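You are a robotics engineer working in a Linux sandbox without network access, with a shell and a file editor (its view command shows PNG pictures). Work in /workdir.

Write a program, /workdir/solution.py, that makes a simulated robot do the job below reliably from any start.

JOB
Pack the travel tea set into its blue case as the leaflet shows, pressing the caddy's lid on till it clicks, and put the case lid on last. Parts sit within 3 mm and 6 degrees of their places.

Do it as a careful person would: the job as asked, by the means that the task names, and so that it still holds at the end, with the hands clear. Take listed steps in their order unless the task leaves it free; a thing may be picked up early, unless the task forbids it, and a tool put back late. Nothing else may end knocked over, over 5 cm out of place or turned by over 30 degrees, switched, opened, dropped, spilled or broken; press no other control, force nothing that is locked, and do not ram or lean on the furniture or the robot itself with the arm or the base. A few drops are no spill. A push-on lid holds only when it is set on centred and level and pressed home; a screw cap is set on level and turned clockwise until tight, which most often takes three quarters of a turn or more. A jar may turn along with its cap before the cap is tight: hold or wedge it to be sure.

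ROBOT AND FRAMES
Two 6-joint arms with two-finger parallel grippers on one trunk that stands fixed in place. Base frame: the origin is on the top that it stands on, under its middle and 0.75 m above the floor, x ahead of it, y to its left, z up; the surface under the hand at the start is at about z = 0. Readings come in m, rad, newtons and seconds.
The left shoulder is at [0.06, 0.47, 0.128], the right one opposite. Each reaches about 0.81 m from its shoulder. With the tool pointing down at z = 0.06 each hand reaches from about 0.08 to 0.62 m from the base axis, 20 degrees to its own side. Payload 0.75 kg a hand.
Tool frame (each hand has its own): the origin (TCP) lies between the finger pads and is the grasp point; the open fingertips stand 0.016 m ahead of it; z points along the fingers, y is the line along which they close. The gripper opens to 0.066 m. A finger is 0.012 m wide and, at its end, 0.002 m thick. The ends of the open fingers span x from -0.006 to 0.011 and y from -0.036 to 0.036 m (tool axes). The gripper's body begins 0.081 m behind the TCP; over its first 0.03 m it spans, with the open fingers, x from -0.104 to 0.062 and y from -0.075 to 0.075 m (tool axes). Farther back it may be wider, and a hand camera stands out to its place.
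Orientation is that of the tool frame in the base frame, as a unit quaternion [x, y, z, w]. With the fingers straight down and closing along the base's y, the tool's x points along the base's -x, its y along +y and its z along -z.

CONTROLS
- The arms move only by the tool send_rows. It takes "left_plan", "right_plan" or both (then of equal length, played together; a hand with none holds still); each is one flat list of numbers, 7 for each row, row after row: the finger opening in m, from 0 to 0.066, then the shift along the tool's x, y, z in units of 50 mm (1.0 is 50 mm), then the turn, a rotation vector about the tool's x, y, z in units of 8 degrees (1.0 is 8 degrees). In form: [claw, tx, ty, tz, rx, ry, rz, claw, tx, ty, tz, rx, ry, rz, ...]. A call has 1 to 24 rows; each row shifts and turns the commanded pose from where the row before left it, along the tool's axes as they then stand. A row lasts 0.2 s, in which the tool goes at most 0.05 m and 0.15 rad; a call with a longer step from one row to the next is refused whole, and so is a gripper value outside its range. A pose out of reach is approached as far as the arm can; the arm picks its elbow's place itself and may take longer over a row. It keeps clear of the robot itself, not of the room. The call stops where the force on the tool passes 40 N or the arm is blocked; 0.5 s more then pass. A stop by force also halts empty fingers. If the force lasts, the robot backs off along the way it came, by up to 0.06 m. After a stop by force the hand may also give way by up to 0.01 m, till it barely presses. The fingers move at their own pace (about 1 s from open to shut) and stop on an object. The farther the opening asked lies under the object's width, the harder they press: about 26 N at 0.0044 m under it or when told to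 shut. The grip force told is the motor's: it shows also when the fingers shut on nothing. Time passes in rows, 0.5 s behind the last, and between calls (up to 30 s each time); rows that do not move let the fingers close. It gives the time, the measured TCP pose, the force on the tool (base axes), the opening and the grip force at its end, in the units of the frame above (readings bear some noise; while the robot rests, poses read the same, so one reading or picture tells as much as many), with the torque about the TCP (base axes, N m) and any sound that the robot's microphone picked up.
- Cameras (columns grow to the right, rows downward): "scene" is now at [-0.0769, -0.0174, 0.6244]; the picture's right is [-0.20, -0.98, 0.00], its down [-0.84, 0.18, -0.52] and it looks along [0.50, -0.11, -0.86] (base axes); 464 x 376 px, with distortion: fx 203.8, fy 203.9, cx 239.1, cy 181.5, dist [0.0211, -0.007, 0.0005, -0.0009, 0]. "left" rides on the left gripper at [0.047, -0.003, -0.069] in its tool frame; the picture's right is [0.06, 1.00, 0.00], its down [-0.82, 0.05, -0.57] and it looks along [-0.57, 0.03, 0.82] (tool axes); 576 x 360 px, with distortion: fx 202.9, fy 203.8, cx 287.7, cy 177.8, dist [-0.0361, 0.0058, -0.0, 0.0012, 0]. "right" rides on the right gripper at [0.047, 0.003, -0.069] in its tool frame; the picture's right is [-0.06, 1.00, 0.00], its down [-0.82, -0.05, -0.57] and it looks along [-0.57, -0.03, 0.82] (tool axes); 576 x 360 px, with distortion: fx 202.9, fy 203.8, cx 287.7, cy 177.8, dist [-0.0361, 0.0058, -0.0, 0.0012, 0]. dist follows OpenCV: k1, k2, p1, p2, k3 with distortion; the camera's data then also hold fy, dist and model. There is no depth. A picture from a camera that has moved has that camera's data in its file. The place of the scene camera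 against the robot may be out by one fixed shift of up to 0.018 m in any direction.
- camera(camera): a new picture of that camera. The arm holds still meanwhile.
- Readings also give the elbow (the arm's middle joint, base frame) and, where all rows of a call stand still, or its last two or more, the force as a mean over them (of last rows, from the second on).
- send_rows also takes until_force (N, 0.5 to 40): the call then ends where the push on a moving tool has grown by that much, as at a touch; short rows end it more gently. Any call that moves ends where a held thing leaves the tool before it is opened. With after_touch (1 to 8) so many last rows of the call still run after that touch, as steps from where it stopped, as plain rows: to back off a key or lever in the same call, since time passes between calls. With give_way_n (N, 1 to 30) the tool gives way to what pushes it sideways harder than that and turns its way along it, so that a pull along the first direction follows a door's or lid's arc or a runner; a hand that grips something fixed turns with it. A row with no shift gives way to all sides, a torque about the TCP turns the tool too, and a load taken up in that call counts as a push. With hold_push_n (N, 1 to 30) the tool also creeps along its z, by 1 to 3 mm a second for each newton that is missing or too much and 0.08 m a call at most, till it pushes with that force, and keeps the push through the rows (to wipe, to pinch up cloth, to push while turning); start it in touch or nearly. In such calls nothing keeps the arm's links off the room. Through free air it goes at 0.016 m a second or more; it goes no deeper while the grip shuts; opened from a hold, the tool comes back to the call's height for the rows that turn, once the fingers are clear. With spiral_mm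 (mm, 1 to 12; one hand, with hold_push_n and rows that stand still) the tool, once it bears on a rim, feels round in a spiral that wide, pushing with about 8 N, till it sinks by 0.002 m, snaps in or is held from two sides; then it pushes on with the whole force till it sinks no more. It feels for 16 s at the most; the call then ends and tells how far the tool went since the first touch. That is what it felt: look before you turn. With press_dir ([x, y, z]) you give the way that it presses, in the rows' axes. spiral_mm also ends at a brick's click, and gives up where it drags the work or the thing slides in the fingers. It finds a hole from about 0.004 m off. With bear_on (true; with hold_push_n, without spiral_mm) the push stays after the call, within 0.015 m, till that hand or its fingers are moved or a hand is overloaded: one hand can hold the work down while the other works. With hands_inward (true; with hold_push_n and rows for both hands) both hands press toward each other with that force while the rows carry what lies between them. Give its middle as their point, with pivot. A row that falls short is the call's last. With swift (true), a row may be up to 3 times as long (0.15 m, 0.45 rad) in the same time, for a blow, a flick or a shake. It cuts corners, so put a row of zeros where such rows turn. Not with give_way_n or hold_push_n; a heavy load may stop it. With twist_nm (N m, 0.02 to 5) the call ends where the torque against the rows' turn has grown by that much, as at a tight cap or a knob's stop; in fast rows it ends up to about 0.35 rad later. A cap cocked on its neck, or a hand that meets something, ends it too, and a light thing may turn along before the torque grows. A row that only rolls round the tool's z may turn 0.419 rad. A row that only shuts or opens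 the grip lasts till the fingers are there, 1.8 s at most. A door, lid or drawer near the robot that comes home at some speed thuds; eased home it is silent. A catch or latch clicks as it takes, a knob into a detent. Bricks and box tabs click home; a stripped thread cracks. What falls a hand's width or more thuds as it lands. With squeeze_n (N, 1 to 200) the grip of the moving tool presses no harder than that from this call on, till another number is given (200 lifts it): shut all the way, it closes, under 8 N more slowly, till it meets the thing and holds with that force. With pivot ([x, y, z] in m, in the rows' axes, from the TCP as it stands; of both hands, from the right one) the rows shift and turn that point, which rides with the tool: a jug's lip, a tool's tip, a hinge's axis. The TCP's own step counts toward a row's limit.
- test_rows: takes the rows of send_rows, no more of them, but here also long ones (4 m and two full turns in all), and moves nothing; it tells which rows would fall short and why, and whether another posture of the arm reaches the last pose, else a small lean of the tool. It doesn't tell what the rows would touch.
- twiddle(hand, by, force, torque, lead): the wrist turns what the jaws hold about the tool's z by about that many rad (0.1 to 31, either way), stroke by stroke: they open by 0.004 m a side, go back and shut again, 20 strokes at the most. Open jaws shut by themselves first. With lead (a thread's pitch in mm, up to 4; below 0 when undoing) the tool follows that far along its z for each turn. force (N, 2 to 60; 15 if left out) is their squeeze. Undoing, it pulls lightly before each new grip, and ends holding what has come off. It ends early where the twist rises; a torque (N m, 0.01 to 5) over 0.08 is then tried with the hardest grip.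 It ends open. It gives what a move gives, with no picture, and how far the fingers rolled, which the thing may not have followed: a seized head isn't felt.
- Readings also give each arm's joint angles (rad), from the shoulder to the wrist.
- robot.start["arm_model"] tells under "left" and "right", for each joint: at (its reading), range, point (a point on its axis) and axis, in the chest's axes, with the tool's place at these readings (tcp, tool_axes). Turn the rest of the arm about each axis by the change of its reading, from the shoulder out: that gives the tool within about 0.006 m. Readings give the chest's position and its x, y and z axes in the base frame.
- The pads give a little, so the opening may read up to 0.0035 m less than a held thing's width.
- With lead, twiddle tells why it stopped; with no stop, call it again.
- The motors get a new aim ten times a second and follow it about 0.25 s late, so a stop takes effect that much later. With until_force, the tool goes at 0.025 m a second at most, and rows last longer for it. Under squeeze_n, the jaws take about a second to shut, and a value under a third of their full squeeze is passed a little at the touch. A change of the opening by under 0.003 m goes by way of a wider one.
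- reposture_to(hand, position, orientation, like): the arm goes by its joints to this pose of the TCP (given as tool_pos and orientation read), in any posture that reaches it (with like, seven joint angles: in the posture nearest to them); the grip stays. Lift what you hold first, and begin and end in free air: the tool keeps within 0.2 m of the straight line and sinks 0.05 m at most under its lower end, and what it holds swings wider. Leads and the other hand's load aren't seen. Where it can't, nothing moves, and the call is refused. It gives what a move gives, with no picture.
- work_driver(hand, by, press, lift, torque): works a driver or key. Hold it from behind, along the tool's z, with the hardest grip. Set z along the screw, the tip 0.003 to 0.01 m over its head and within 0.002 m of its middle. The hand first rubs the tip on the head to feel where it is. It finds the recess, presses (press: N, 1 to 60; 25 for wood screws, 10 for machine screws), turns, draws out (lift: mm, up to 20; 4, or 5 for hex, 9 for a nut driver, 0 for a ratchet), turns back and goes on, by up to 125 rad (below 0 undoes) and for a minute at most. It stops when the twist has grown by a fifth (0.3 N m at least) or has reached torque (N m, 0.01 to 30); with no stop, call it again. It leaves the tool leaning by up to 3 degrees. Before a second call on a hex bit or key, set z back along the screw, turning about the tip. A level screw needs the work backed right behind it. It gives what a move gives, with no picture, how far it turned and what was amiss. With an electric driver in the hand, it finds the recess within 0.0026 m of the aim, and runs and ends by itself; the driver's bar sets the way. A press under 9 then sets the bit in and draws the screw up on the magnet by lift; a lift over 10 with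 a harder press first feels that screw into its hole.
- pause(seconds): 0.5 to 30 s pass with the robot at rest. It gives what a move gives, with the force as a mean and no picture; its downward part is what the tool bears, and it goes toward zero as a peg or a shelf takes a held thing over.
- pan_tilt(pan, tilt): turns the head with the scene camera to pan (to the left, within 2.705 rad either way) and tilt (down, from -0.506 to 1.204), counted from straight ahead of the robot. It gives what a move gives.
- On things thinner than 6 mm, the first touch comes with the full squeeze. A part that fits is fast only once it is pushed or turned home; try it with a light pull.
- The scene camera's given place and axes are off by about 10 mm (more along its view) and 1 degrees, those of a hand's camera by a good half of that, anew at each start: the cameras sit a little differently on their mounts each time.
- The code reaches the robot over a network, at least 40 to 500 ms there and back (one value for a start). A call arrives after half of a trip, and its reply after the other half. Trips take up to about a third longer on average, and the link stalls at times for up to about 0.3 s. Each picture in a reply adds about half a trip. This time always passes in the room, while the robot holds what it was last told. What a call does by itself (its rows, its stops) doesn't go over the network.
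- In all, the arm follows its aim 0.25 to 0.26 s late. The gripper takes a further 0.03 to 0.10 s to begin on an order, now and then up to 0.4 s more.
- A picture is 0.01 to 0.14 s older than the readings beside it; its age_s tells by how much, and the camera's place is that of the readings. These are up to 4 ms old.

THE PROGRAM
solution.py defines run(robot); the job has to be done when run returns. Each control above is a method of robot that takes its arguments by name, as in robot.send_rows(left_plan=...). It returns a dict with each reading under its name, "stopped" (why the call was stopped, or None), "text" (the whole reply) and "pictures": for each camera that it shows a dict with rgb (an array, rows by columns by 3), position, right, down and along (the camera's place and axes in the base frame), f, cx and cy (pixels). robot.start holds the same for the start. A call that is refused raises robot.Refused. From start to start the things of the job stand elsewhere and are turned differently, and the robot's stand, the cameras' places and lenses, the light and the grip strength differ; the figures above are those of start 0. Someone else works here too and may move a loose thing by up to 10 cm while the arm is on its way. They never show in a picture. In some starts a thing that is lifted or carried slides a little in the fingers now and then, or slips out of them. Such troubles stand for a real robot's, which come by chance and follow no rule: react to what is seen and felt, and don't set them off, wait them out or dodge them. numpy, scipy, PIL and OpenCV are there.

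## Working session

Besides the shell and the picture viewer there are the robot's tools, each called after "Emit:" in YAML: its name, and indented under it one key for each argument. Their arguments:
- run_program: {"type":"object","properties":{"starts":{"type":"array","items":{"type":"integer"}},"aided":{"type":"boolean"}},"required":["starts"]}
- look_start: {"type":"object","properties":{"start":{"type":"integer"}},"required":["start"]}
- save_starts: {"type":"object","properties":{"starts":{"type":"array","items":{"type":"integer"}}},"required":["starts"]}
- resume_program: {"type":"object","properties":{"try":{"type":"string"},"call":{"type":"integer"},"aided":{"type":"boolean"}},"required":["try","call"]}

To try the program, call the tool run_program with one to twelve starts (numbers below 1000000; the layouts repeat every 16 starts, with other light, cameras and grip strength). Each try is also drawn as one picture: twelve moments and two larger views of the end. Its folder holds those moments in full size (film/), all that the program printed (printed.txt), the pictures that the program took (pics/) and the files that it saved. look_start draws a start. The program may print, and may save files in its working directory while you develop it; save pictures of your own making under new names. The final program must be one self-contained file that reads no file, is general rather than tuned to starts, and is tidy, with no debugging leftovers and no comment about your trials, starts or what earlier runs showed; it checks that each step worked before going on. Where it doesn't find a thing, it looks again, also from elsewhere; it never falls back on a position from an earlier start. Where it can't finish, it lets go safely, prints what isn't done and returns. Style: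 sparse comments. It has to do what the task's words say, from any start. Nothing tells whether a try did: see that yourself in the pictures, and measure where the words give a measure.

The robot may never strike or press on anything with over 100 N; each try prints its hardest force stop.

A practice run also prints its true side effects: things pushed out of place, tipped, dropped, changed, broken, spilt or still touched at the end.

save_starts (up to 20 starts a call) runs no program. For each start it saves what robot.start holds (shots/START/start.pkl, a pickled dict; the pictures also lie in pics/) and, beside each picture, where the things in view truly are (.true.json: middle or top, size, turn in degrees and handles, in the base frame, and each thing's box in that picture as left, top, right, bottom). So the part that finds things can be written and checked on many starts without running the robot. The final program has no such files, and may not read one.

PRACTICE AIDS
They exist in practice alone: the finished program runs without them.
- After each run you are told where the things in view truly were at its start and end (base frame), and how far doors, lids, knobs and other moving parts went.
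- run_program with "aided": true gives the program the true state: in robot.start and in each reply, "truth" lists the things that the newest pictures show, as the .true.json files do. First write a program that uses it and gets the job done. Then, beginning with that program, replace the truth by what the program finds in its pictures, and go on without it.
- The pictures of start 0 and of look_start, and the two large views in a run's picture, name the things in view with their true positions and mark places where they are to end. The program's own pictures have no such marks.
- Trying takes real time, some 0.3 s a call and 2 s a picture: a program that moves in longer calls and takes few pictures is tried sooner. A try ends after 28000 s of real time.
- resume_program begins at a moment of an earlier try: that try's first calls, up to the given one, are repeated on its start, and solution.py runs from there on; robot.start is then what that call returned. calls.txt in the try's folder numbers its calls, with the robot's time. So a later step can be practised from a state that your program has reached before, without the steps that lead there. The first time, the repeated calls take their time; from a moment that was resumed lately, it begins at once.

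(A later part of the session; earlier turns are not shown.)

```bash
cd /workdir && cat src/30_shapes.py src/40_vision.py
```

```text
# ---------------------------------------------------------------- shapes

ANGLES = np.arange(40) * 2 * np.pi / 40
RING = np.stack([np.cos(ANGLES), np.sin(ANGLES), 0 * ANGLES], -1)
AROUND = np.cross(UP, RING)


def circle(r, z, x=0.0, y=0.0):
    return np.c_[RING * r + [x, y, z], AROUND]


def segment(a, b, spacing=4 * MM):
    a, b = np.asarray(a, float), np.asarray(b, float)
    count = int(norm(b - a) / spacing + 0.77) or 1
    return np.c_[a + (np.arange(count)[:, None] + 0.5) / count * (b - a), np.tile(unit(b - a), (count, 1))]


def rectangle(half, z, spacing=8 * MM):
    ends = [(sx * half[0], sy * half[1], z) for sx, sy in ((1, 1), (-1, 1), (-1, -1), (1, -1), (1, 1))]
    return np.vstack([segment(a, b, spacing) for a, b in zip(ends, ends[1:])])


def corners(half, bottom, top, spacing):
    return np.vstack([segment((x, y, bottom), (x, y, top), spacing) for x in (-half[0], half[0]) for y in (-half[1], half[1])])


def rod_edges(a, b, radius, eye):
    side = radius * unit(np.cross(b - a, eye - a))
    return np.vstack([segment(a + s, b + s, 3 * MM) for s in (side, -side)])


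def rod_distance(points, a, b, radius):
    along = np.clip((points - a) @ (b - a) / norm(b - a) ** 2, 0, 1)
    return norm(points - a - along[..., None] * (b - a), axis=-1) - radius


def box_distance(points, half, bottom, top):
    d = np.abs(points - [0, 0, (top + bottom) / 2]) - [half[0], half[1], (top - bottom) / 2]
    return norm(np.maximum(d, 0), axis=-1) + np.minimum(d.max(-1), 0)


class Round:
    """A turned part; its origin is the middle of its base. Measures are (radius, height) in mm."""

    def __init__(self, name, section, rings, paint):
        self.name = name
        self.section = np.array(section, float) * MM
        self.radius, self.height = self.section.max(0)
        self.middle = UP * self.height / 2
        self.bound = np.hypot(self.radius, self.height / 2)
        self.rings = np.vstack([circle(r * MM, z * MM) for r, z in rings])
        self.top, self.foot = self.rings[:len(RING), :3], self.radius * RING[::5]
        self.paint = [(colour, np.vstack([circle(r * MM, z * MM)[::3, :3] for r, z in at])) for colour, at in paint]
        self.hull = np.vstack([circle(r, z)[::2, :3] for r, z in self.section if r > 0])
        r, z = np.meshgrid(np.arange(0, 70, 0.25), np.arange(-40, 110, 0.25), indexing="ij")
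        body = np.zeros(r.shape, np.uint8)
        cv2.fillPoly(body, [np.round((np.array(section)[:, ::-1] + [40, 0]) * 4).astype(np.int32)], 1)
        self.table = (cv2.distanceTransform(1 - body, cv2.DIST_L2, 5) - cv2.distanceTransform(body, cv2.DIST_L2, 5)) * MM / 4

    def edges(self, eye):
        out = [self.rings]
        for (r0, z0), (r1, z1) in zip(self.section, self.section[1:]):
            if z1 - z0 > 4 * MM:
                cosine = (r0 + (r1 - r0) / (z1 - z0) * (eye[2] - z0)) / max(np.hypot(*eye[:2]), 1e-6)
                for sign in (-1, 1) if abs(cosine) < 0.95 else ():
                    way = rot_z(np.arctan2(eye[1], eye[0]) + sign * np.arccos(cosine))[:, 0]
                    out.append(segment(r0 * way + z0 * UP, r1 * way + z1 * UP))
        return np.vstack(out)

    def distance(self, points):
        i = np.hypot(points[..., 0], points[..., 1]) * 4000
        j = points[..., 2] * 4000 + 160
        ic, jc = np.minimum(i, 279), np.clip(j, 0, 599)
        return self.table[(ic + 0.5).astype(int), (jc + 0.5).astype(int)] + np.hypot(i - ic, j - jc) / 4000


class Teapot(Round):
    """The spout points along x."""
    SPOUT = np.array([28.0, 0, 34]) * MM, np.array([38.5, 0, 54]) * MM, 3.5 * MM

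    def __init__(self, *args):
        super().__init__(*args)
        self.bound += 12 * MM
        self.body, self.hull = self.hull, np.vstack([self.hull, self.SPOUT[1] + 3.5 * MM * RING[::5]])

    def spout_edges(self, eye):
        root, tip, radius = self.SPOUT
        mouth = circle(radius, 0)[::3].reshape(-1, 2, 3) @ rot(lean(unit(tip - root))).T + [tip, 0 * tip]
        return np.vstack([rod_edges(root, tip, radius, eye), mouth.reshape(-1, 6)])

    def edges(self, eye):
        return np.vstack([super().edges(eye), self.spout_edges(eye)])

    def distance(self, points):
        return np.minimum(super().distance(points), rod_distance(points, *self.SPOUT))


class Case:
    """The origin is the middle of the insert's top; y runs along the case."""
    name = "case"
    POCKETS = np.array([[31.2, 66.3, 29.7], [35.1, -70.1, 23.7], [36.1, -4.9, 22.2],
                        [-37.1, 66.3, 22.2], [-37.1, -2.9, 22.2], [-37.1, -70.1, 22.2]]) * MM
    INSERT, BASE = np.array([69.4, 103.6]) * MM, np.array([74, 108]) * MM
    FLOOR, LEDGE, BOTTOM = -19.6 * MM, -10.2 * MM, -28 * MM
    middle, bound = np.zeros(3), 0.135

    def __init__(self):
        rims = [circle(r, z, x, y) for x, y, r in self.POCKETS for z in (0, self.FLOOR)]
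        self.lines = np.vstack(rims + [rectangle(self.INSERT, 0), rectangle(self.INSERT, self.LEDGE), rectangle(self.BASE, self.BOTTOM),
                                       corners(self.BASE, self.BOTTOM + 2 * MM, self.LEDGE - 2 * MM, 1.5 * MM)])
        self.hull = np.vstack([rectangle(self.BASE, self.BOTTOM), rectangle(self.INSERT, 0)])[:, :3]
        grid = np.array([(x, y, 0) for x in np.linspace(-0.063, 0.063, 9) for y in np.linspace(-0.097, 0.097, 13)])
        self.paint = [("dark", np.vstack([circle(r / 2, self.FLOOR, x, y)[::4, :3] for x, y, r in self.POCKETS])),
                      ("beige", grid[self.distance(grid - [0, 0, 5 * MM]) < -4 * MM])]

    def edges(self, eye):
        return self.lines

    def distance(self, points):
        d = np.minimum(box_distance(points, self.INSERT, self.BOTTOM, 0), box_distance(points, self.BASE, self.BOTTOM, self.LEDGE))
        for x, y, r in self.POCKETS:
            d = np.maximum(d, np.minimum(r - np.hypot(points[..., 0] - x, points[..., 1] - y), points[..., 2] - self.FLOOR))
        return d


class CaseLid:
    """The origin is the middle of its open underside; the handle runs along y."""
    name = "case lid"
    HALF, TOP, BAR_HEIGHT, BAR_HALF, BAR_RADIUS = Case.BASE, 86.8 * MM, 112.6 * MM, 38 * MM, 6 * MM
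    middle, bound, height = UP * 0.055, 0.145, 0.119

    def __init__(self):
        self.lines = np.vstack([rectangle(self.HALF, 0, 0.012), rectangle(self.HALF, self.TOP), corners(self.HALF, 0, self.TOP, 3 * MM)])
        self.bar = np.array([0, -self.BAR_HALF, self.BAR_HEIGHT]), np.array([0, self.BAR_HALF, self.BAR_HEIGHT]), self.BAR_RADIUS
        self.hull, self.foot = self.lines[:, :3], rectangle(self.HALF, 0, 0.07)[:, :3]
        self.paint = [("blue", np.vstack([rectangle(self.HALF * s, z, 0.03)[:, :3] for s, z in ((0.85, self.TOP), (0.55, self.TOP), (1, 0.045))])),
                      ("not blue", rectangle(self.HALF + 0.015, 0, 0.03)[:, :3]),
                      ("tan", segment(*self.bar[:2])[:, :3] + self.BAR_RADIUS * UP)]

    def edges(self, eye):
        return np.vstack([self.lines, rod_edges(*self.bar, eye)])

    def distance(self, points):
        return np.minimum(box_distance(points, self.HALF, 0, self.TOP), rod_distance(points, *self.bar))


class Slab:
    """A flat board; the origin is the middle of its face."""
    middle = np.zeros(3)

    def __init__(self, name, half, thickness, colour):
        self.name, self.half, self.thickness = name, np.array(half), thickness
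        self.bound = norm(half)
        self.lines = rectangle(self.half, 0, 0.012)
        self.hull = self.lines[:, :3]
        self.paint = [(colour, rectangle(self.half - 0.008, 0, 0.04)[:, :3]),
                      ("not " + colour, rectangle(self.half + 0.012, 0, 0.04)[:, :3])]

    def edges(self, eye):
        return self.lines

    def distance(self, points):
        return box_distance(points, self.half, -self.thickness, 0)


class Post:
    """A part of the robot's own body."""

    def __init__(self, a, b, radius):
        self.rod = np.array(a, float), np.array(b, float), radius
        self.middle, self.bound = (self.rod[0] + b) / 2, norm(self.rod[0] - b) / 2 + radius

    def distance(self, points):
        return rod_distance(points, *self.rod)


class Group:
    """The case with what is packed in it; the members' poses are in the case's frame."""
    name, middle, bound, hull = "case", np.zeros(3), 0.15, Case().hull

    def __init__(self, members):
        self.members = members
        self.paint = [(colour, m.pose(spots)) for m in members for colour, spots in m.shape.paint]

    def edges(self, eye):
        parts = [(m.pose, m.shape.edges(m.pose.inv()(eye))) for m in self.members]
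        return np.vstack([np.c_[pose(e[:, :3]), e[:, 3:] @ pose.R.T] for pose, e in parts])

    def distance(self, points):
        return np.min([m.distance(points) for m in self.members], 0)


CUP = Round("cup", [(0, 0), (18.5, 0), (20.6, 4), (22.7, 40), (19.7, 40), (16.5, 4), (0, 4)],
            [(22.7, 40), (19.7, 40), (20.6, 4)], [("mint", [(21, 40), (22, 33)])])
TEAPOT = Teapot("teapot", [(0, 0), (26, 0), (28.4, 4), (28.5, 40), (26, 56), (23, 56), (22.5, 3.6), (0, 3.6)],
                [(26, 56), (23, 56), (28.3, 3.8)], [("mint", [(24.5, 56), (27.2, 48)])])
STRAINER = Round("strainer", [(0, 0), (20.5, 0), (21, 36), (25.5, 36), (25.5, 47), (23.5, 47), (23.5, 37), (20, 37), (19.5, 2), (0, 2)],
                 [(25.5, 47), (23.5, 47), (25.5, 36), (20.5, 1.5)], [("steel", [(24.5, 47), (21.5, 37), (20, 25), (10, 2)])])
TEAPOT_LID = Round("teapot lid", [(0, 0), (21.5, 0), (21.5, 7), (26, 7), (26, 9.5), (7, 12.5), (7.9, 24.7), (5.8, 27), (0, 27)],
                   [(26, 9.5), (7.9, 24.7), (5.8, 27)], [("mint", [(22, 10.2), (14, 11.4), (3, 27)])])
CADDY = Round("caddy", [(0, 0), (22.5, 0), (22.5, 52), (20.5, 52), (20.5, 62), (0, 62)],
              [(19.4, 62), (20.5, 52), (22.5, 52), (22.5, 0.5)], [("red", [(22.5, 8), (22.5, 25), (22.5, 47)]), ("tea", [(8, 62), (15, 62)])])
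CADDY_LID = Round("caddy lid", [(0, 0), (23, 0), (23, 14), (22, 15), (0, 15)],
                  [(22.6, 14.6), (23, 0)], [("gold", [(8, 15), (17, 15), (23, 8)])])
CASE, CASE_LID = Case(), CaseLid()
BOARD = Slab("board", (0.145, 0.32), 0.009, "beige")
LEAFLET = Slab("leaflet", (0.153, 0.21), 0.02, "paper")


class Thing:
    """A shape at a pose. Doubt is how far its turn about its own axis may be off."""

    def __init__(self, shape, pose, score=0.0, doubt=0.0):
        self.shape, self.pose, self.score, self.doubt = shape, pose, score, doubt
        self.support, self.covariance = 0.0, None

    def at(self, pose):
        return Thing(self.shape, pose, self.score, self.doubt)

    @property
    def middle(self):
        return self.pose(self.shape.middle)

    @property
    def hull(self):
        return self.pose(self.shape.hull)

    def distance(self, points):
        return self.shape.distance((points - self.pose.p) @ self.pose.R)


def pieces(things):
    """The things, with groups taken apart."""
    return [piece for t in things
            for piece in ([m.at(t.pose @ m.pose) for m in t.shape.members] if isinstance(t.shape, Group) else [t])]


# ---------------------------------------------------------------- vision

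BOARD_TOP = 0.009
SURE = 0.25
RESTING = (0.01, 0.01, 0.004, 0.2, 0.2, 0.2)
SIGHT_STEPS = np.r_[np.arange(1.5, 30, 1.5), np.arange(30, 200, 2.5)] * MM


def in_sight(points, view, things):
    """Which points the picture shows, with the fingers and these things in the way."""
    seen = view.shows(view.project(points))
    rays = unit(view.pose.p - points)
    for thing in pieces(things):
        offset = thing.middle - points
        along = (offset * rays).sum(1)
        bound = thing.shape.bound
        near = np.flatnonzero(seen & (along > -bound) & ((offset ** 2).sum(1) - along ** 2 < bound ** 2))
        if len(near):
            steps = np.maximum(along[near] - bound, 0)[:, None] + SIGHT_STEPS[SIGHT_STEPS < 2 * bound]
            seen[near] = thing.distance(points[near, None] + steps[..., None] * rays[near, None]).min(1) > -0.7 * MM
    return seen


def outline(thing, view, others, lines=None):
    """The thing's visible edge points, their pixels and the edges' normals in the picture."""
    edges = (lines or thing.shape.edges)(thing.pose.inv()(view.pose.p))
    points, tangents = thing.pose(edges[:, :3]), edges[:, 3:] @ thing.pose.R.T
    seen = in_sight(points, view, [thing, *others])
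    points, tangents = points[seen], tangents[seen]
    uv = view.project(points)
    along = unit(view.project(points + 1e-4 * tangents) - uv)
    return points, uv, np.stack([-along[:, 1], along[:, 0]], -1)


def doubled(n):
    return np.stack([n[..., 0] ** 2 - n[..., 1] ** 2, 2 * n[..., 0] * n[..., 1]], -1)


def edge_offsets(view, uv, normals, reach):
    """How far along each normal the nearest clear edge lies, and how clear it is (0 to 1)."""
    s = np.arange(-reach - 1.5, reach + 1.6, 0.5)
    profile = sample(view.light, uv[:, None] + normals[:, None] * s[:, None])
    (slope, contrast), s = steepness(profile[:, 2:], profile[:, :-2]), s[1:-1]
    clarity = contrast ** 2 / (contrast ** 2 + view.grain ** 2)
    peaks = (slope[:, 1:-1] >= slope[:, 2:]) & (slope[:, 1:-1] >= slope[:, :-2])
    merit = peaks * (clarity * contrast ** 0.3 * np.exp(-(s / reach) ** 2))[:, 1:-1]
    i, k = np.arange(len(uv)), merit.argmax(1) + 1
    a, b, c = slope[i, k - 1], slope[i, k], slope[i, k + 1]
    offsets = s[k] + np.clip(0.25 * (a - c) / np.minimum(a - 2 * b + c, -1e-9), -0.25, 0.25)
    facing = (sample(view.edge_map, uv + normals * offsets[:, None]) * doubled(normals)).sum(1)
    return offsets, clarity[i, k] * peaks[i, k - 1] * ramp(facing / (0.01 + clarity[i, k]), 0.0, 0.4)


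def fit(thing, views, others=(), spread=(0.02, 0.02, 0.02, 0.4, 0.4, 0.4), reaches=(6, 4, 3, 2, 1.5, 1.5), play=0.6):
    """Draws the shape onto the edges in the views. Each view may be off by about play pixels."""
    start, middle = thing.pose, thing.middle
    prior = np.diag(np.r_[1 / np.array(spread, float) ** 2, np.full(2 * len(views), 1 / play ** 2)])
    x = np.zeros(len(prior))
    for reach in reaches:
        J, offsets, weights = [], [], []
        for k, view in enumerate(views):
            points, uv, normals = outline(thing, view, others)
            if len(points):
                gain = np.stack([((view.project(points + 1e-5 * e) - uv) * normals).sum(1) / 1e-5 for e in np.eye(3)], -1)
                offset, clarity = edge_offsets(view, uv + x[6 + 2 * k:8 + 2 * k], normals, reach)
                rows = np.zeros((len(points), len(x)))
                rows[:, :3], rows[:, 3:6], rows[:, 6 + 2 * k:8 + 2 * k] = gain, np.cross(points - thing.middle, gain), normals
                J.append(rows), offsets.append(offset), weights.append(clarity)
        if not J:
            return Thing(thing.shape, start)
        J, offsets, weights = np.vstack(J), np.concatenate(offsets), np.concatenate(weights)
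        step = np.zeros(len(x))
        for _ in range(4):
            misfit = offsets - J @ step
            robust = weights / (1 + (misfit / (0.25 * reach + 0.1)) ** 2) / (0.5 + 0.25 * reach) ** 2
            information = J.T * robust @ J
            step = np.linalg.solve(information + prior, J.T * robust @ offsets - prior @ x)
        x += step
        R = rot(x[3:6]) @ start.R
        thing = thing.at(Pose(middle + x[:3] - R @ thing.shape.middle, R))
    thing.support = weights @ np.exp(-((offsets - J @ step) / 0.6) ** 2)
    thing.score = thing.support / (len(weights) + 10)
    thing.covariance = np.linalg.inv(information + prior)[:6, :6]
    return thing
```

```bash
cd /workdir && cat src/45_search.py src/50_calib.py src/60_plan.py
```

```text
TURNS = np.arange(0, 360, 2) * DEG


def grid(radius, step):
    g = np.arange(-int(radius / step), int(radius / step) + 1) * step
    offsets = np.stack(np.meshgrid(g, g, [0.0]), -1).reshape(-1, 3)
    return offsets[norm(offsets, axis=1) <= radius + 1e-9]


def colour_match(thing, views, others, offsets=np.zeros((1, 3))):
    total, count = np.zeros(len(offsets)), 0.0
    for view in views:
        for colour, spots in thing.shape.paint:
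            points = thing.pose(spots)
            points = points[in_sight(points, view, [thing, *others])]
            if len(points):
                total += sample(view.colours[colour], view.project(points + offsets[:, None])).sum(1) / len(spots)
                count += len(points) / len(spots)
    return total / (count + 0.05)


def edge_match(thing, views, others, offsets=np.zeros((1, 3)), lines=None):
    total, count = np.zeros(len(offsets)), 10
    for view in views:
        points, _, n = outline(thing, view, others, lines)
        if len(points):
            total += (sample(view.edge_map, view.project(points + offsets[:, None])) * doubled(n)).sum((1, 2))
            count += len(points)
    return total / count


def best_views(thing, views, others, count=4):
    """The views that show most of the thing from nearest."""
    points = thing.hull[::7]
    shares = [in_sight(points, view, others).mean() for view in views]
    ranked = sorted(zip(shares, views), key=lambda sv: -sv[0] ** 2 / norm(sv[1].pose.p - thing.middle))
    return [view for share, view in ranked[:count] if share > 0.25]


def resting(shape, spot, R, level):
    """The pose with this turn that has the part's top over the spot and its lowest point that high above it."""
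    pose = Pose(-R @ (shape.middle if abs(R[2, 2]) < 0.5 else 2 * shape.middle), R)
    return pose.shifted(spot + (level - pose(shape.hull)[:, 2].min()) * UP)


def postures(shape, spot):
    """Ways to rest: upright on the table or the board, leaning on the board's edge, or fallen over."""
    if shape is CASE_LID:
        return [resting(shape, spot, rot_z(a), 6 * MM) for a in np.arange(0, 180, 6) * DEG]
    poses = [resting(shape, spot, np.eye(3), level) for level in (0, BOARD_TOP)]
    poses += [resting(shape, spot, rot(19 * DEG * way), 0) for way in RING[::5]]
    if shape.height > shape.radius * 1.5:
        poses += [resting(shape, spot, rot(np.pi / 2 * way), BOARD_TOP / 2) for way in RING[::2]]
    return poses


def likely_spots(shape, views, others, places, count):
    """The places where the shape's colours, and for round parts their rims, gather in the views."""
    colour, weight, weights = np.zeros(len(places)), np.full(len(places), 0.5), []
    for view in views:
        seen = in_sight(places + shape.height * UP, view, others) / (0.1 + norm(places - view.pose.p, axis=1)) ** 2 / 6
        values = [sample(view.colours[name], view.project(places[:, None] + spots[::2] + 5 * MM * UP)).mean(1) for name, spots in shape.paint]
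        colour, weight = colour + seen * (values[0] if shape is CASE_LID else np.max(values, 0)), weight + seen
        weights.append(seen)
    merit = colour / weight
    keep = np.flatnonzero(merit > 0.2)
    places, merit = places[keep], merit[keep]
    if shape is not CASE_LID and len(keep):
        rim, rims = shape.top[::2] + 5 * MM * UP, np.zeros(len(keep))
        for view, seen in zip(views, weights):
            uv = view.project(places[:, None] + rim)
            along = unit(np.roll(uv, 1, 1) - np.roll(uv, -1, 1))
            rims -= seen[keep] * (sample(cv2.GaussianBlur(view.edge_map, (0, 0), 1.2), uv) * doubled(along)).sum(2).mean(1)
        merit *= 0.03 + np.maximum(rims / weight[keep], 0)
    spots = []
    while len(spots) < count and merit.any():
        spots.append(places[merit.argmax()])
        merit[(norm(places - spots[-1], axis=1) < 0.85 * shape.bound) & (places[:, 2] == spots[-1][2])] = 0
    return spots


def judge(thing, views, others):
    """Sets the thing's score from its edges, its colours and how it rests."""
    low = thing.hull[:, 2].min()
    afloat = max(min([low - BOARD_TOP] + [o.distance(thing.hull).min() for o in others if isinstance(o.shape, Group)]), -low, 0)
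    thing.score *= np.sqrt(ramp(colour_match(thing, views, others)[0], 0.1, 0.75)) * ramp(afloat, 9 * MM, 3 * MM)
    return thing


def identify(shape, spot, views, others):
    """The best fit of the shape about this spot."""
    poses = postures(shape, spot)
    views = best_views(Thing(shape, poses[0]), views, others)
    offsets = grid(0.05, 6 * MM) if shape is CASE_LID else grid(0.016, 2.5 * MM)
    ranked = []
    for pose in poses:
        thing = Thing(shape, pose)
        merit = edge_match(thing, views, others, offsets) + (3 if shape is CASE_LID else 0.4) * colour_match(thing, views, others, offsets)
        ranked.append((merit.max(), thing.at(pose.shifted(offsets[merit.argmax()]))))
    chosen = {max(ranked[:2], key=lambda entry: entry[0])[1], *(t for _, t in sorted(ranked, key=lambda entry: -entry[0])[:2])}
    reaches = (12, 9, 6, 4, 3, 2, 1.5) if shape is CASE_LID else (4, 3, 2, 2, 1.5, 1.5)
    return max((judge(fit(thing, views, others, RESTING, reaches), views, others) for thing in chosen), key=lambda t: t.score)


def lying(thing):
    return thing.pose.tilt > 40 * DEG


def spun(thing, angle):
    return thing.at(thing.pose @ upright(0, 0, 0, angle))


def silhouettes(view, clouds):
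    mask = np.zeros(view.rgb.shape[:2], np.uint8)
    for points in clouds:
        if view.pose.inv()(points)[:, 2].min() > 0.01:
            cv2.fillConvexPoly(mask, cv2.convexHull(np.clip(view.project(points), -3000, 3000).round().astype(np.int32)), 1)
    return cv2.dilate(mask, np.ones((3, 3), np.uint8))


def spout_merit(pot, views, others):
    """For each turn, how well the spout's edges and its colour beside the body show."""
    root, tip, radius = Teapot.SPOUT
    probes = np.vstack([tip + t * (root - tip) + 0.7 * radius * RING[::10] for t in (0, 0.15, 0.3)])
    points = np.array([spun(pot, a).pose(probes) for a in TURNS])
    mint = [pot.pose(TEAPOT.body)] + [o.hull for o in pieces(others) if o.shape in (CUP, TEAPOT_LID)]
    total, weight = np.zeros(len(TURNS)), np.full(len(TURNS), 4.0)
    for view in views:
        uv = view.project(points)
        w = in_sight(points.reshape(-1, 3), view, others).reshape(uv.shape[:2]) * (1 - sample(silhouettes(view, mint), uv))
        w = w * 0.2 / norm(view.pose.p - pot.middle)
        total, weight = total + (w * sample(view.colours["mint"], uv)).sum(1), weight + w.sum(1)
    return total / weight + [edge_match(spun(pot, a), views, others, lines=TEAPOT.spout_edges)[0] for a in TURNS]


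def label_merit(caddy, views, others):
    """For each turn, how well a pale label on that side of the red caddy fits."""
    ways = np.stack([np.cos(TURNS), np.sin(TURNS), 0 * TURNS], -1)
    evidence, weight = np.zeros(len(TURNS)), np.full(len(TURNS), 0.3)
    for view, height in product(views, (30 * MM, 35 * MM, 40 * MM)):
        points = caddy.pose(ways * CADDY.radius + height * UP)
        rays = view.pose.p - points
        facing = (unit(rays) * (ways @ caddy.pose.R.T)).sum(1)
        w = in_sight(points, view, others) * ramp(facing, 0.08, 0.4) * 0.2 / norm(rays, axis=1)
        evidence, weight = evidence + w * (1 - 2 * sample(view.colours["red"], view.project(points))), weight + w
    return np.where(np.abs(wrap(TURNS[:, None] - TURNS)) < 63 * DEG, 1, -1) @ (evidence / weight) / 25


def oriented(thing, views, others):
    """Turns the teapot's x axis to its spout and the caddy's to its label."""
    if thing.shape not in (TEAPOT, CADDY):
        return thing
    views = best_views(thing, views, others, 6)
    merit = (spout_merit if thing.shape is TEAPOT else label_merit)(thing, views, others)
    DBG.merit = merit #dbg
    good = TURNS[merit > merit.max() - 0.15]
    best = TURNS[merit.argmax()] if thing.shape is TEAPOT else np.angle(np.exp(1j * good).sum())
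    thing = spun(thing, best)
    thing.doubt = np.abs(wrap(good - best)).max()
    return fit(thing, views, others, RESTING, (2, 1.5, 1.5)) if thing.shape is TEAPOT and views else thing


def search(wanted, views, others, places):
    """Finds as many of the wanted shapes as it can; the best fit wins each place."""
    wanted, candidates, found = list(wanted), [], []
    for shape in dict.fromkeys(wanted):
        rivals = sum(other.paint[0][0] == shape.paint[0][0] for other in wanted)
        candidates += [identify(shape, spot, views, others) for spot in likely_spots(shape, views, others, places, 2 * rivals + 3)]
    DBG.cands = candidates #dbg
    for thing in sorted(candidates, key=lambda t: -t.score):
        free = all(other.distance(thing.hull).min() > -3 * MM and (other.shape is CASE or norm(other.middle - thing.middle) > 0.03)
                   for other in pieces([*found, *others]))
        if thing.shape in wanted and thing.score > SURE and free:
            wanted.remove(thing.shape)
            found.append(thing)
    return found


def find_flat(guess, views, others, turn=12):
    """Slides and turns the board, the leaflet or the case over the table till it matches."""
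    views, offsets, best = best_views(guess, views, others, 8), grid(0.13, 6 * MM), (-1, None)
    for yaw in np.arange(-turn, turn + 1, 4) * DEG:
        thing = guess.at(Pose(guess.pose.p, rot_z(yaw) @ guess.pose.R))
        merit = colour_match(thing, views, others, offsets)
        if merit.max() > best[0]:
            best = merit.max(), thing.at(thing.pose.shifted(offsets[merit.argmax()]))
    return fit(best[1], views, others, (0.01, 0.01, 0.001, 0.003, 0.003, 0.05), (7, 5, 4, 3, 2, 1.5))


# ---------------------------------------------------------------- calibration

CASE_TOP = 0.037


def spot_case(view, centre, radius, yaws):
    """Coarse search for the six dark pockets."""
    light = cv2.GaussianBlur(np.log(view.rgb[..., :2].mean(2).astype(np.float32) + 8), (0, 0), 1.5)
    probes = np.array([np.vstack([circle(0.3 * r, -0.01, x, y)[::10, :3], circle(r + 6 * MM, 0, x, y)[::5, :3]])
                       for x, y, r in Case.POCKETS])
    offsets, best = grid(radius, 6 * MM), (-np.inf, None)
    for yaw in yaws:
        pose = upright(centre[0], centre[1], CASE_TOP, yaw)
        uv = view.project(pose(probes) + offsets[:, None, None])
        seen, values = view.shows(uv), sample(light, uv)
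        contrast = np.clip(np.sort(values[..., 4:], -1)[..., 2] - values[..., :4].mean(-1), -0.7, 0.9)
        scores = np.where(seen[..., :4].all(-1) & (seen[..., 4:].sum(-1) > 5), contrast, 0.2).sum(1)
        if scores.max() > best[0]:
            best = scores.max(), pose.shifted(offsets[scores.argmax()])
    return best[1]


def fit_case(view, guess):
    case = fit(Thing(CASE, guess), [view], spread=(0.02, 0.02, 0.02, 0.07, 0.07, 0.1), reaches=(10, 8, 6, 4, 3, 2, 1.5, 1.5), play=0.01)
    return case if case.score > 0.42 and case.support > 90 else None


def calibrate(sightings):
    """Fits the arms' hidden errors, and the case's place, to (view, case as seen in it) pairs."""
    arms = list({view.arm: None for view, _ in sightings})
    measured = []
    for view, case in sightings:
        lever = np.eye(6)
        lever[:3, 3:] = np.cross(np.eye(3), case.pose.p - view.pose.p).T
        noise = case.covariance + lever * np.repeat([0.35 * MM, 0.0016], 3) ** 2 @ lever.T
        measured.append((view, case.pose, np.linalg.inv(np.linalg.cholesky(noise))))

    def residuals(x):
        case = upright(x[0], x[1], CASE_TOP, x[2])
        fitted = dict(zip(arms, x[3:].reshape(-1, 18) * CALIBRATION_SPREAD))
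        out = [x[3:]]
        for view, seen, whiten in measured:
            c = fitted[view.arm]
            camera = view.arm.true_tool(view.q, c) @ view.arm.true_mount(c)
            out.append(whiten @ (view.pose @ camera.inv() @ case).minus(seen))
        return np.concatenate(out)

    first = sightings[0][1].pose
    x = np.r_[first.p[:2], first.yaw, np.concatenate([arm.calibration / CALIBRATION_SPREAD for arm in arms])]
    x = least_squares(residuals, x, x_scale="jac", max_nfev=10).x
    x = least_squares(residuals, x, x_scale="jac", loss="cauchy", f_scale=3, max_nfev=20).x
    DBG.res = residuals(x)[len(x) - 3:].reshape(-1, 6) #dbg
    for arm, c in zip(arms, x[3:].reshape(-1, 18)):
        arm.calibration = c * CALIBRATION_SPREAD
        tops = [(view, case, case.pose(CASE.paint[1][1])) for view, case in sightings if view.arm is arm]
        arm.beige = np.median(np.vstack([sample(view.tints, view.project(top))[in_sight(top, view, [])] for view, _, top in tops]), 0)
    return upright(x[0], x[1], CASE_TOP, x[2])


def first_sight_of_case(views):
    for view in views:
        coarse = spot_case(view, view.pose.p, 0.25, np.arange(-40, 41, 8) * DEG)
        case = fit_case(view, spot_case(view, coarse.p, 0.02, coarse.yaw + np.arange(-6, 7, 3) * DEG))
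        if case:
            return case.pose
    return None


def calibrate_on(views, guess):
    """Calibrates on these pictures, first from rough sightings, then from close ones. Gives the case's pose."""
    for rough in (True, False):
        near = [spot_case(view, guess.p, 0.05, guess.yaw + np.arange(-8, 9, 4) * DEG) if rough else guess for view in views]
        sightings = [(view, case) for view, case in zip(views, map(fit_case, views, near)) if case]
        if not sightings:
            raise Trouble("the case is not to be seen")
        guess = calibrate(sightings)
        for view in views:
            view.place()
    DBG.say('calibrated', len(sightings), np.abs(DBG.res).max()) #dbg
    return guess


# ---------------------------------------------------------------- planning

Handling = namedtuple("Handling", "contact tips width entry play")
# height at which the pads touch, height of the fingertips, width there, how deep the part goes into its place, and its play there
HANDLING = {shape: Handling(*np.array(measures) * MM) for shape, measures in {
    TEAPOT: (37, 28, 57, 19, 2), STRAINER: (43, 38, 51, 36, 2), TEAPOT_LID: (23, 14.5, 15.6, 7, 1.8), CUP: (38, 26, 45, 19, 2.6),
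    CADDY: (45, 34, 45, 19, 1.4), CADDY_LID: (8, 2.5, 46, 10, 1.4), CASE_LID: (112.6, 94, 12, 10, 1.5)}.items()}
Plan = namedtuple("Plan", "cost arm grip goal direct")
YAWS = np.arange(0, 360, 15) * DEG
HOVER, APPROACH = 12 * MM, 75 * MM
BODY = np.array([(x, y, -h) for x in (-20, 20) for y in np.linspace(-75, 75, 9) for h in (78, 102)]
                + [(x, y, -h) for x in (40, 62) for y in (-22, 0, 22) for h in (72, 105)]
                + [(x, y, -h) for x in (-45, -70, -95, -118) for y in (-25, 0, 25) for h in (95, 145)]
                + [(x, y, -h) for x, y, _ in 35 * RING[::5] for h in (130, 170, 210, 240)]) * MM
ROBOT = [Thing(Post(*post), Pose()) for post in (
    ((0, 0, 0), (0, 0, 0.05), 0.04), ((0, 0, 0), (-0.04, 0, 0.6), 0.022),
    ((0.06, 0.47, -0.05), (0.06, 0.47, 0.08), 0.085), ((0.06, -0.47, -0.05), (0.06, -0.47, 0.08), 0.085))]

HAND_RODS = [Thing(Post(*post), Pose()) for post in (
    ((0, 0, -0.03), (0, 0, -0.25), 0.036), ((0, -0.06, -0.09), (0, 0.06, -0.09), 0.024), ((0.04, 0, -0.105), (-0.095, 0, -0.12), 0.032))]


def hand_points(opening):
    sections = [[np.interp(h, FINGER[:, 0], FINGER[:, k]) for k in range(3)] for h in np.array([-17, -11, -4, 4, 14, 25, 38, 52, 66]) * MM]
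    fingers = [(PAD + x * w, side * (opening / 2 + y), -h) for h, w, t in sections for side in (-1, 1) for x in (-1, 0, 1) for y in (0, t)]
    return np.vstack([fingers, BODY])


def gaps(points, obstacles, within=0.03):
    """Distances from the points to the table and to each obstacle that comes near."""
    out = [points[:, 2].min()]
    for thing in pieces(obstacles):
        near = points[norm(points - thing.middle, axis=1) < thing.shape.bound + within]
        if len(near):
            out.append(thing.distance(near).min())
    return np.array(out)


def wide_opening(shape):
    return min(FULL_OPEN, HANDLING[shape].width + (16 * MM if HANDLING[shape].width > 0.03 else 24 * MM))


def slack_opening(shape):
    return min(FULL_OPEN, HANDLING[shape].width + 8 * MM)


def clearance(shape):
    """How high over its place a part is brought in; the case lid has to clear what is packed."""
    return 85 * MM if shape is CASE_LID else HOVER


def grip_pose(shape, yaw, pitch):
    """The tool's pose in the part's frame."""
    contact, tips = HANDLING[shape][:2]
    overlap = np.clip((contact - tips - 5.5 * MM * abs(np.sin(pitch))) / np.cos(pitch), 4 * MM, 17 * MM)
    return tool_pose(contact * UP, yaw, pitch) @ Pose((-PAD, 0, overlap - TIP))


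def way_in(pose):
    return pose.axis if pose.tilt < 40 * DEG else UP


def overlap(part, tool):
    """How far the fingertips reach past the part's top."""
    way = way_in(part.pose)
    return (part.hull @ way).max() - tool((PAD, 0, TIP)) @ way


def slides(part, tool):
    """Poses that a part may have slid or swung to in the fingers."""
    pad = tool((PAD, 0, TIP / 2))
    swings = [Pose(pad, rot(a * DEG * tool.R[:, 1])) @ Pose(-pad) for a in (-12, 0, 12)]
    return [part.at((swing @ part.pose).raised(-drop * MM)) for swing in swings for drop in (0, 5, 10)]


def pitches(part):
    if lying(part):
        return np.array([-60, -50, -40, 40, 50, 60]) * DEG
    return np.array([-16, -8, 0, 8, 16] if part.shape is CADDY_LID else [-27, -18, -9, 0, 9, 18, 27]) * DEG


def grip_costs(arm, part, tilts, opening, rise, obstacles, landmarks=None):
    """How awkward it is to have the hand on the part there, for each pitch and yaw of the grip."""
    costs = np.full((len(tilts), len(YAWS)), np.inf)
    points, way, mount = hand_points(opening), way_in(part.pose), arm.true_mount()
    obstacles = [o for o in pieces(obstacles) if o.distance(part.middle) < 0.25]
    for (i, pitch), (j, yaw) in product(enumerate(tilts), enumerate(YAWS)):
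        if part.shape is CASE_LID and abs(np.cos(yaw)) > 0.01 or part.shape is TEAPOT and abs(np.cos(yaw)) < 0.6:
            continue
        tool = part.pose @ grip_pose(part.shape, yaw, pitch)
        top = tool.shifted(rise * way)
        if abs(tool.R[2, 1]) > 0.5 or not (arm.reaches(tool, 6 * MM) and arm.reaches(top, 3 * MM)):
            continue
        clear = gaps(np.vstack([tool(points) + step * way for step in (0, 0.012, 0.03, APPROACH)]), obstacles)
        if clear.min() < 0.5 * MM:
            continue
        q = arm.joints_for(tool)
        costs[i, j] = (6 * ramp(clear, 12 * MM, 0) ** 2).sum() + (pitch / (20 * DEG)) ** 2 + (lean(-tool.axis) ** 2).sum() * 3
        costs[i, j] += ramp(arm.stretch(top), 0.56, REACH) ** 2 + 2 * ramp(abs(q[5]), 2.2, 3.0) ** 2
        costs[i, j] += sum(1.5 * np.exp(-norm(tool.minus(old) / np.repeat([0.03, 0.5], 3)) ** 2) for old in arm.tried)
        if landmarks is not None:
            x, y, z = (top @ mount).inv()(landmarks).T
            costs[i, j] += 2 * ramp(np.mean((y > -0.85 * z) & (y < -0.15 * z) & (np.abs(x) < 1.3 * z)), 0.35, 0.05)
    return costs


def best_carry(pick, place, turns):
    """The cheapest grip for a carry: cost, pitch index, yaw index, and the turn in yaw steps added at the goal."""
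    total = np.array([pick + np.roll(place, -turn, axis=1) for turn in turns])
    k, i, j = np.unravel_index(total.argmin(), total.shape)
    return total[k, i, j], i, j, turns[k]


def route(arm, target, obstacles):
    """Way points up, across and down to the target, as low as is clear; if need be, bowed away from the robot."""
    start, points, best = arm.pose, hand_points(max(arm.opening, arm.width)), (3 * MM, None)
    if arm.load:
        points = np.vstack([points, arm.load.hull])
    for bow, height in product((0, 0.06), np.arange(0.06 if arm.load else 0.1, 0.36, 0.012)):
        a, b = (pose.raised(max(height - pose.p[2], 0)) for pose in (start, target))
        across = arm.line(a, b, 0.02)
        ways = [a, across[len(across) // 2].shifted([bow, 0, 0]), b] if bow else [a, b]
        path = [a] + [pose for here, there in zip(ways, ways[1:]) for pose in arm.line(here, there, 0.02)]
        clear = np.inf
        for pose in path:
            clear = min(clear, gaps(arm.eased(pose)(points), obstacles).min())
            if clear < best[0]:
                break
        if clear > 0.016:
            return [*ways, target]
        if clear > best[0] + 2 * MM:
            best = clear, [*ways, target]
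    if best[1] is None:
        raise Trouble(f"the {arm.name} arm finds no clear way")
    return best[1]


def vantage(arm, point, distance, yaw, pitch, roll, high=0.4):
    """The tool pose that shows the point that high above the middle of the hand's picture."""
    camera = tool_pose(np.zeros(3), yaw, pitch, roll) @ arm.true_mount()
    return tool_pose(point - camera(distance * unit(np.array([0, -high, 1]))), yaw, pitch, roll)
```

```bash
cd /workdir && cat src/65_table.py
```

```text
# ---------------------------------------------------------------- the table

ORDER = [TEAPOT, STRAINER, TEAPOT_LID, CUP, CUP, CUP, CUP, CADDY, CADDY_LID, CASE_LID]
POCKET_OF = {TEAPOT: [(0, -np.pi / 2)], CADDY: [(1, np.pi)], CUP: [(2, 0), (3, 0), (4, 0), (5, 0)]}
STACKED_ON = {STRAINER: (TEAPOT, 20 * MM), TEAPOT_LID: (STRAINER, 40 * MM), CADDY_LID: (CADDY, 52 * MM)}
RELAY_COST = 5.0


def without(shapes, things):
    shapes = list(shapes)
    for thing in things:
        shapes.remove(thing.shape)
    return shapes


class Table:
    """What is known of the things, and how best to carry them. Slots and packed parts are in the case's frame."""

    def __init__(self, arms):
        self.arms = arms
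        self.case, self.board = None, None
        self.fixed, self.loose, self.packed = list(ROBOT), [], []

    def set_case(self, pose):
        self.case = Thing(Group([Thing(CASE, Pose()), *self.packed]), upright(*pose.p[:2], CASE_TOP, pose.yaw))

    def to_do(self):
        return without(ORDER, self.packed)

    def missing(self):
        return without(ORDER, self.packed + self.loose)

    def obstacles(self, but=None):
        return [thing for thing in [self.case, self.board, *self.fixed, *self.loose] if thing and thing is not but]

    def screens(self, but=None):
        """What may hide a thing from a camera."""
        return [thing for thing in self.obstacles(but) if thing is not self.board and thing not in ROBOT]

    def slots(self, shape):
        if shape is CASE_LID:
            return [upright(0, 0, Case.LEDGE)]
        if shape in STACKED_ON:
            below, height = STACKED_ON[shape]
            return [part.pose.raised(height) for part in self.packed if part.shape is below]
        slots = [upright(*Case.POCKETS[k, :2], Case.FLOOR, yaw) for k, yaw in POCKET_OF[shape]]
        return [slot for slot in slots if all(norm(part.pose.p - slot.p) > 0.02 for part in self.packed)]

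    def places(self, centre=(0.25, 0.0), radius=0.56):
        """Where a part may rest: on the table, on the case or in its pockets."""
        places = grid(radius, 6 * MM) + [centre[0], centre[1], 0]
        places = places[(places[:, 0] > -0.03) & (places[:, 0] < 0.56)]
        for thing in self.fixed:
            places = places[(thing.distance(places + 0.02 * UP) > 0.012) & (thing.distance(places + 0.06 * UP) > 0.0)]
        over = (np.abs(self.case.pose.inv()(places)[:, :2]) < Case.INSERT).all(1)
        return np.vstack([places[~over], places[over] + (CASE_TOP - 5 * MM) * UP, places[over] + (CASE_TOP + Case.FLOOR) * UP])

    def levelled(self, thing):
        """Takes a part that stands wholly on or off the board as upright. A lying one gets a level y axis."""
        on_board = self.board.distance(thing.pose(RING * 0.018) * [1, 1, 0] + (BOARD_TOP - 2 * MM) * UP) < 0
        flat = on_board.all() or not on_board.any()
        if thing.shape is not CASE_LID and thing.pose.tilt < (8 if flat else 4) * DEG:
            top = thing.shape.height * UP
            return thing.at(upright(*(thing.pose(top) - top), thing.pose.yaw))
        if lying(thing) and thing.shape is not TEAPOT:
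            thing = spun(thing, np.arctan2(thing.pose.R[2, 1], thing.pose.R[2, 0]))
            thing.doubt = np.pi if thing.shape is CADDY else 0.0
        return thing

    def discover(self, shapes, views, places):
        found = search(shapes, views, self.screens(), places[::5] if shapes == [CASE_LID] else places)
        self.loose += [self.levelled(oriented(thing, views, self.screens() + [t for t in found if t is not thing])) for thing in found]
        DBG.say('  discover', *[f'{t.shape.name}:{t.score:.2f}' for t in found], *[t.pose.p * 1000 for t in found if len(found) == 1]) #dbg
        return bool(found)

    def pick_costs(self, arm, part, tilts, but):
        return grip_costs(arm, part, tilts, wide_opening(part.shape), 0.03, self.obstacles(but))

    def place_costs(self, arm, part, goal, tilts):
        rise = HANDLING[part.shape].entry + clearance(part.shape)
        landmarks = None if part.shape is CASE_LID else self.case.pose(CASE.lines[::9, :3])
        return grip_costs(arm, part.at(goal), tilts, slack_opening(part.shape), rise, self.obstacles(part), landmarks)

    def free_spots(self, part, count):
        """Clear places on the board, near the middle between the arms."""
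        spots = self.board.pose(grid(0.35, 0.015))
        spots = spots[(np.abs(self.board.pose.inv()(spots)[:, :2]) < BOARD.half - 0.035).all(1)]
        room = np.min([o.distance(spots + h * UP) for o in self.screens(part) for h in (0.008, 0.025, 0.05)], 0)
        merit = np.minimum(room, 0.07) - 0.3 * np.maximum(np.max([norm(spots - a.shoulder, axis=1) for a in self.arms], 0) - 0.54, 0)
        merit[room < part.shape.radius + 8 * MM] = -np.inf
        chosen = []
        while len(chosen) < count and np.isfinite(merit.max()):
            chosen.append(upright(*spots[merit.argmax()]))
            merit[norm(spots - chosen[-1].p, axis=1) < 0.05] = -np.inf
        return chosen

    def plan(self, part):
        """The best carry to the part's slot, or to a free spot from which the next grip gets there."""
        shape, slot, every = part.shape, self.slots(part.shape)[0], list(range(len(YAWS)))
        turns = {TEAPOT: [0], CADDY: [0], CASE_LID: [0, len(YAWS) // 2]}.get(shape, every)
        tilts, level = pitches(part), pitches(part.at(slot))
        pick = {arm: self.pick_costs(arm, part, tilts, part) for arm in self.arms}
        place = {arm: self.place_costs(arm, part, self.case.pose @ slot, level) for arm in self.arms}

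        def option(arm, carry, where, extra, direct):
            cost, i, j, turn = carry
            return Plan(cost + extra, arm, grip_pose(shape, YAWS[j], tilts[i]), where @ upright(0, 0, 0, YAWS[turn]), direct)

        plans = [option(arm, best_carry(pick[arm], place[arm], turns), slot, 0, True) for arm in self.arms if not lying(part)]
        if shape is not CASE_LID and min([p.cost for p in plans], default=np.inf) > RELAY_COST + 3:
            for spot in self.free_spots(part, 3):
                drop = {arm: self.place_costs(arm, part, spot, tilts) for arm in self.arms}
                again = {arm: self.pick_costs(arm, part.at(spot), level, part) for arm in self.arms}
                for turn in every:
                    onward = min(best_carry(np.roll(again[a], -turn, axis=1), place[a], turns)[0] for a in self.arms)
                    plans += [option(arm, best_carry(pick[arm], drop[arm], [turn]), spot, onward + RELAY_COST, False) for arm in self.arms]
        best = min(plans, key=lambda p: p.cost, default=None)
        if best is None or not np.isfinite(best.cost):
            raise Trouble(f"neither hand can get the {shape.name} to its place")
        return best

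    def choose(self, shape):
        """The part for the next slot; of the cups, the one that serves the later slots best too."""
        parts = [thing for thing in self.loose if thing.shape is shape]
        if len(parts) == 1:
            return parts[0]
        level, every = pitches(Thing(shape, Pose())), list(range(len(YAWS)))
        picks = [[self.pick_costs(arm, part, level, part) for arm in self.arms] for part in parts]
        places = [[self.place_costs(arm, parts[0], self.case.pose @ slot, level) for arm in self.arms] for slot in self.slots(shape)[:len(parts)]]
        cost = np.array([[min(RELAY_COST + 6, *(best_carry(a, b, every)[0] for a, b in zip(pick, place))) for pick in picks] for place in places])
        cost -= 20 * np.array([part.hull[:, 2].min() > 1.5 * BOARD_TOP for part in parts])
        order = min(permutations(range(len(parts))), key=lambda o: cost[range(len(cost)), o] @ 0.9 ** np.arange(len(cost)))
        return parts[order[0]]
```

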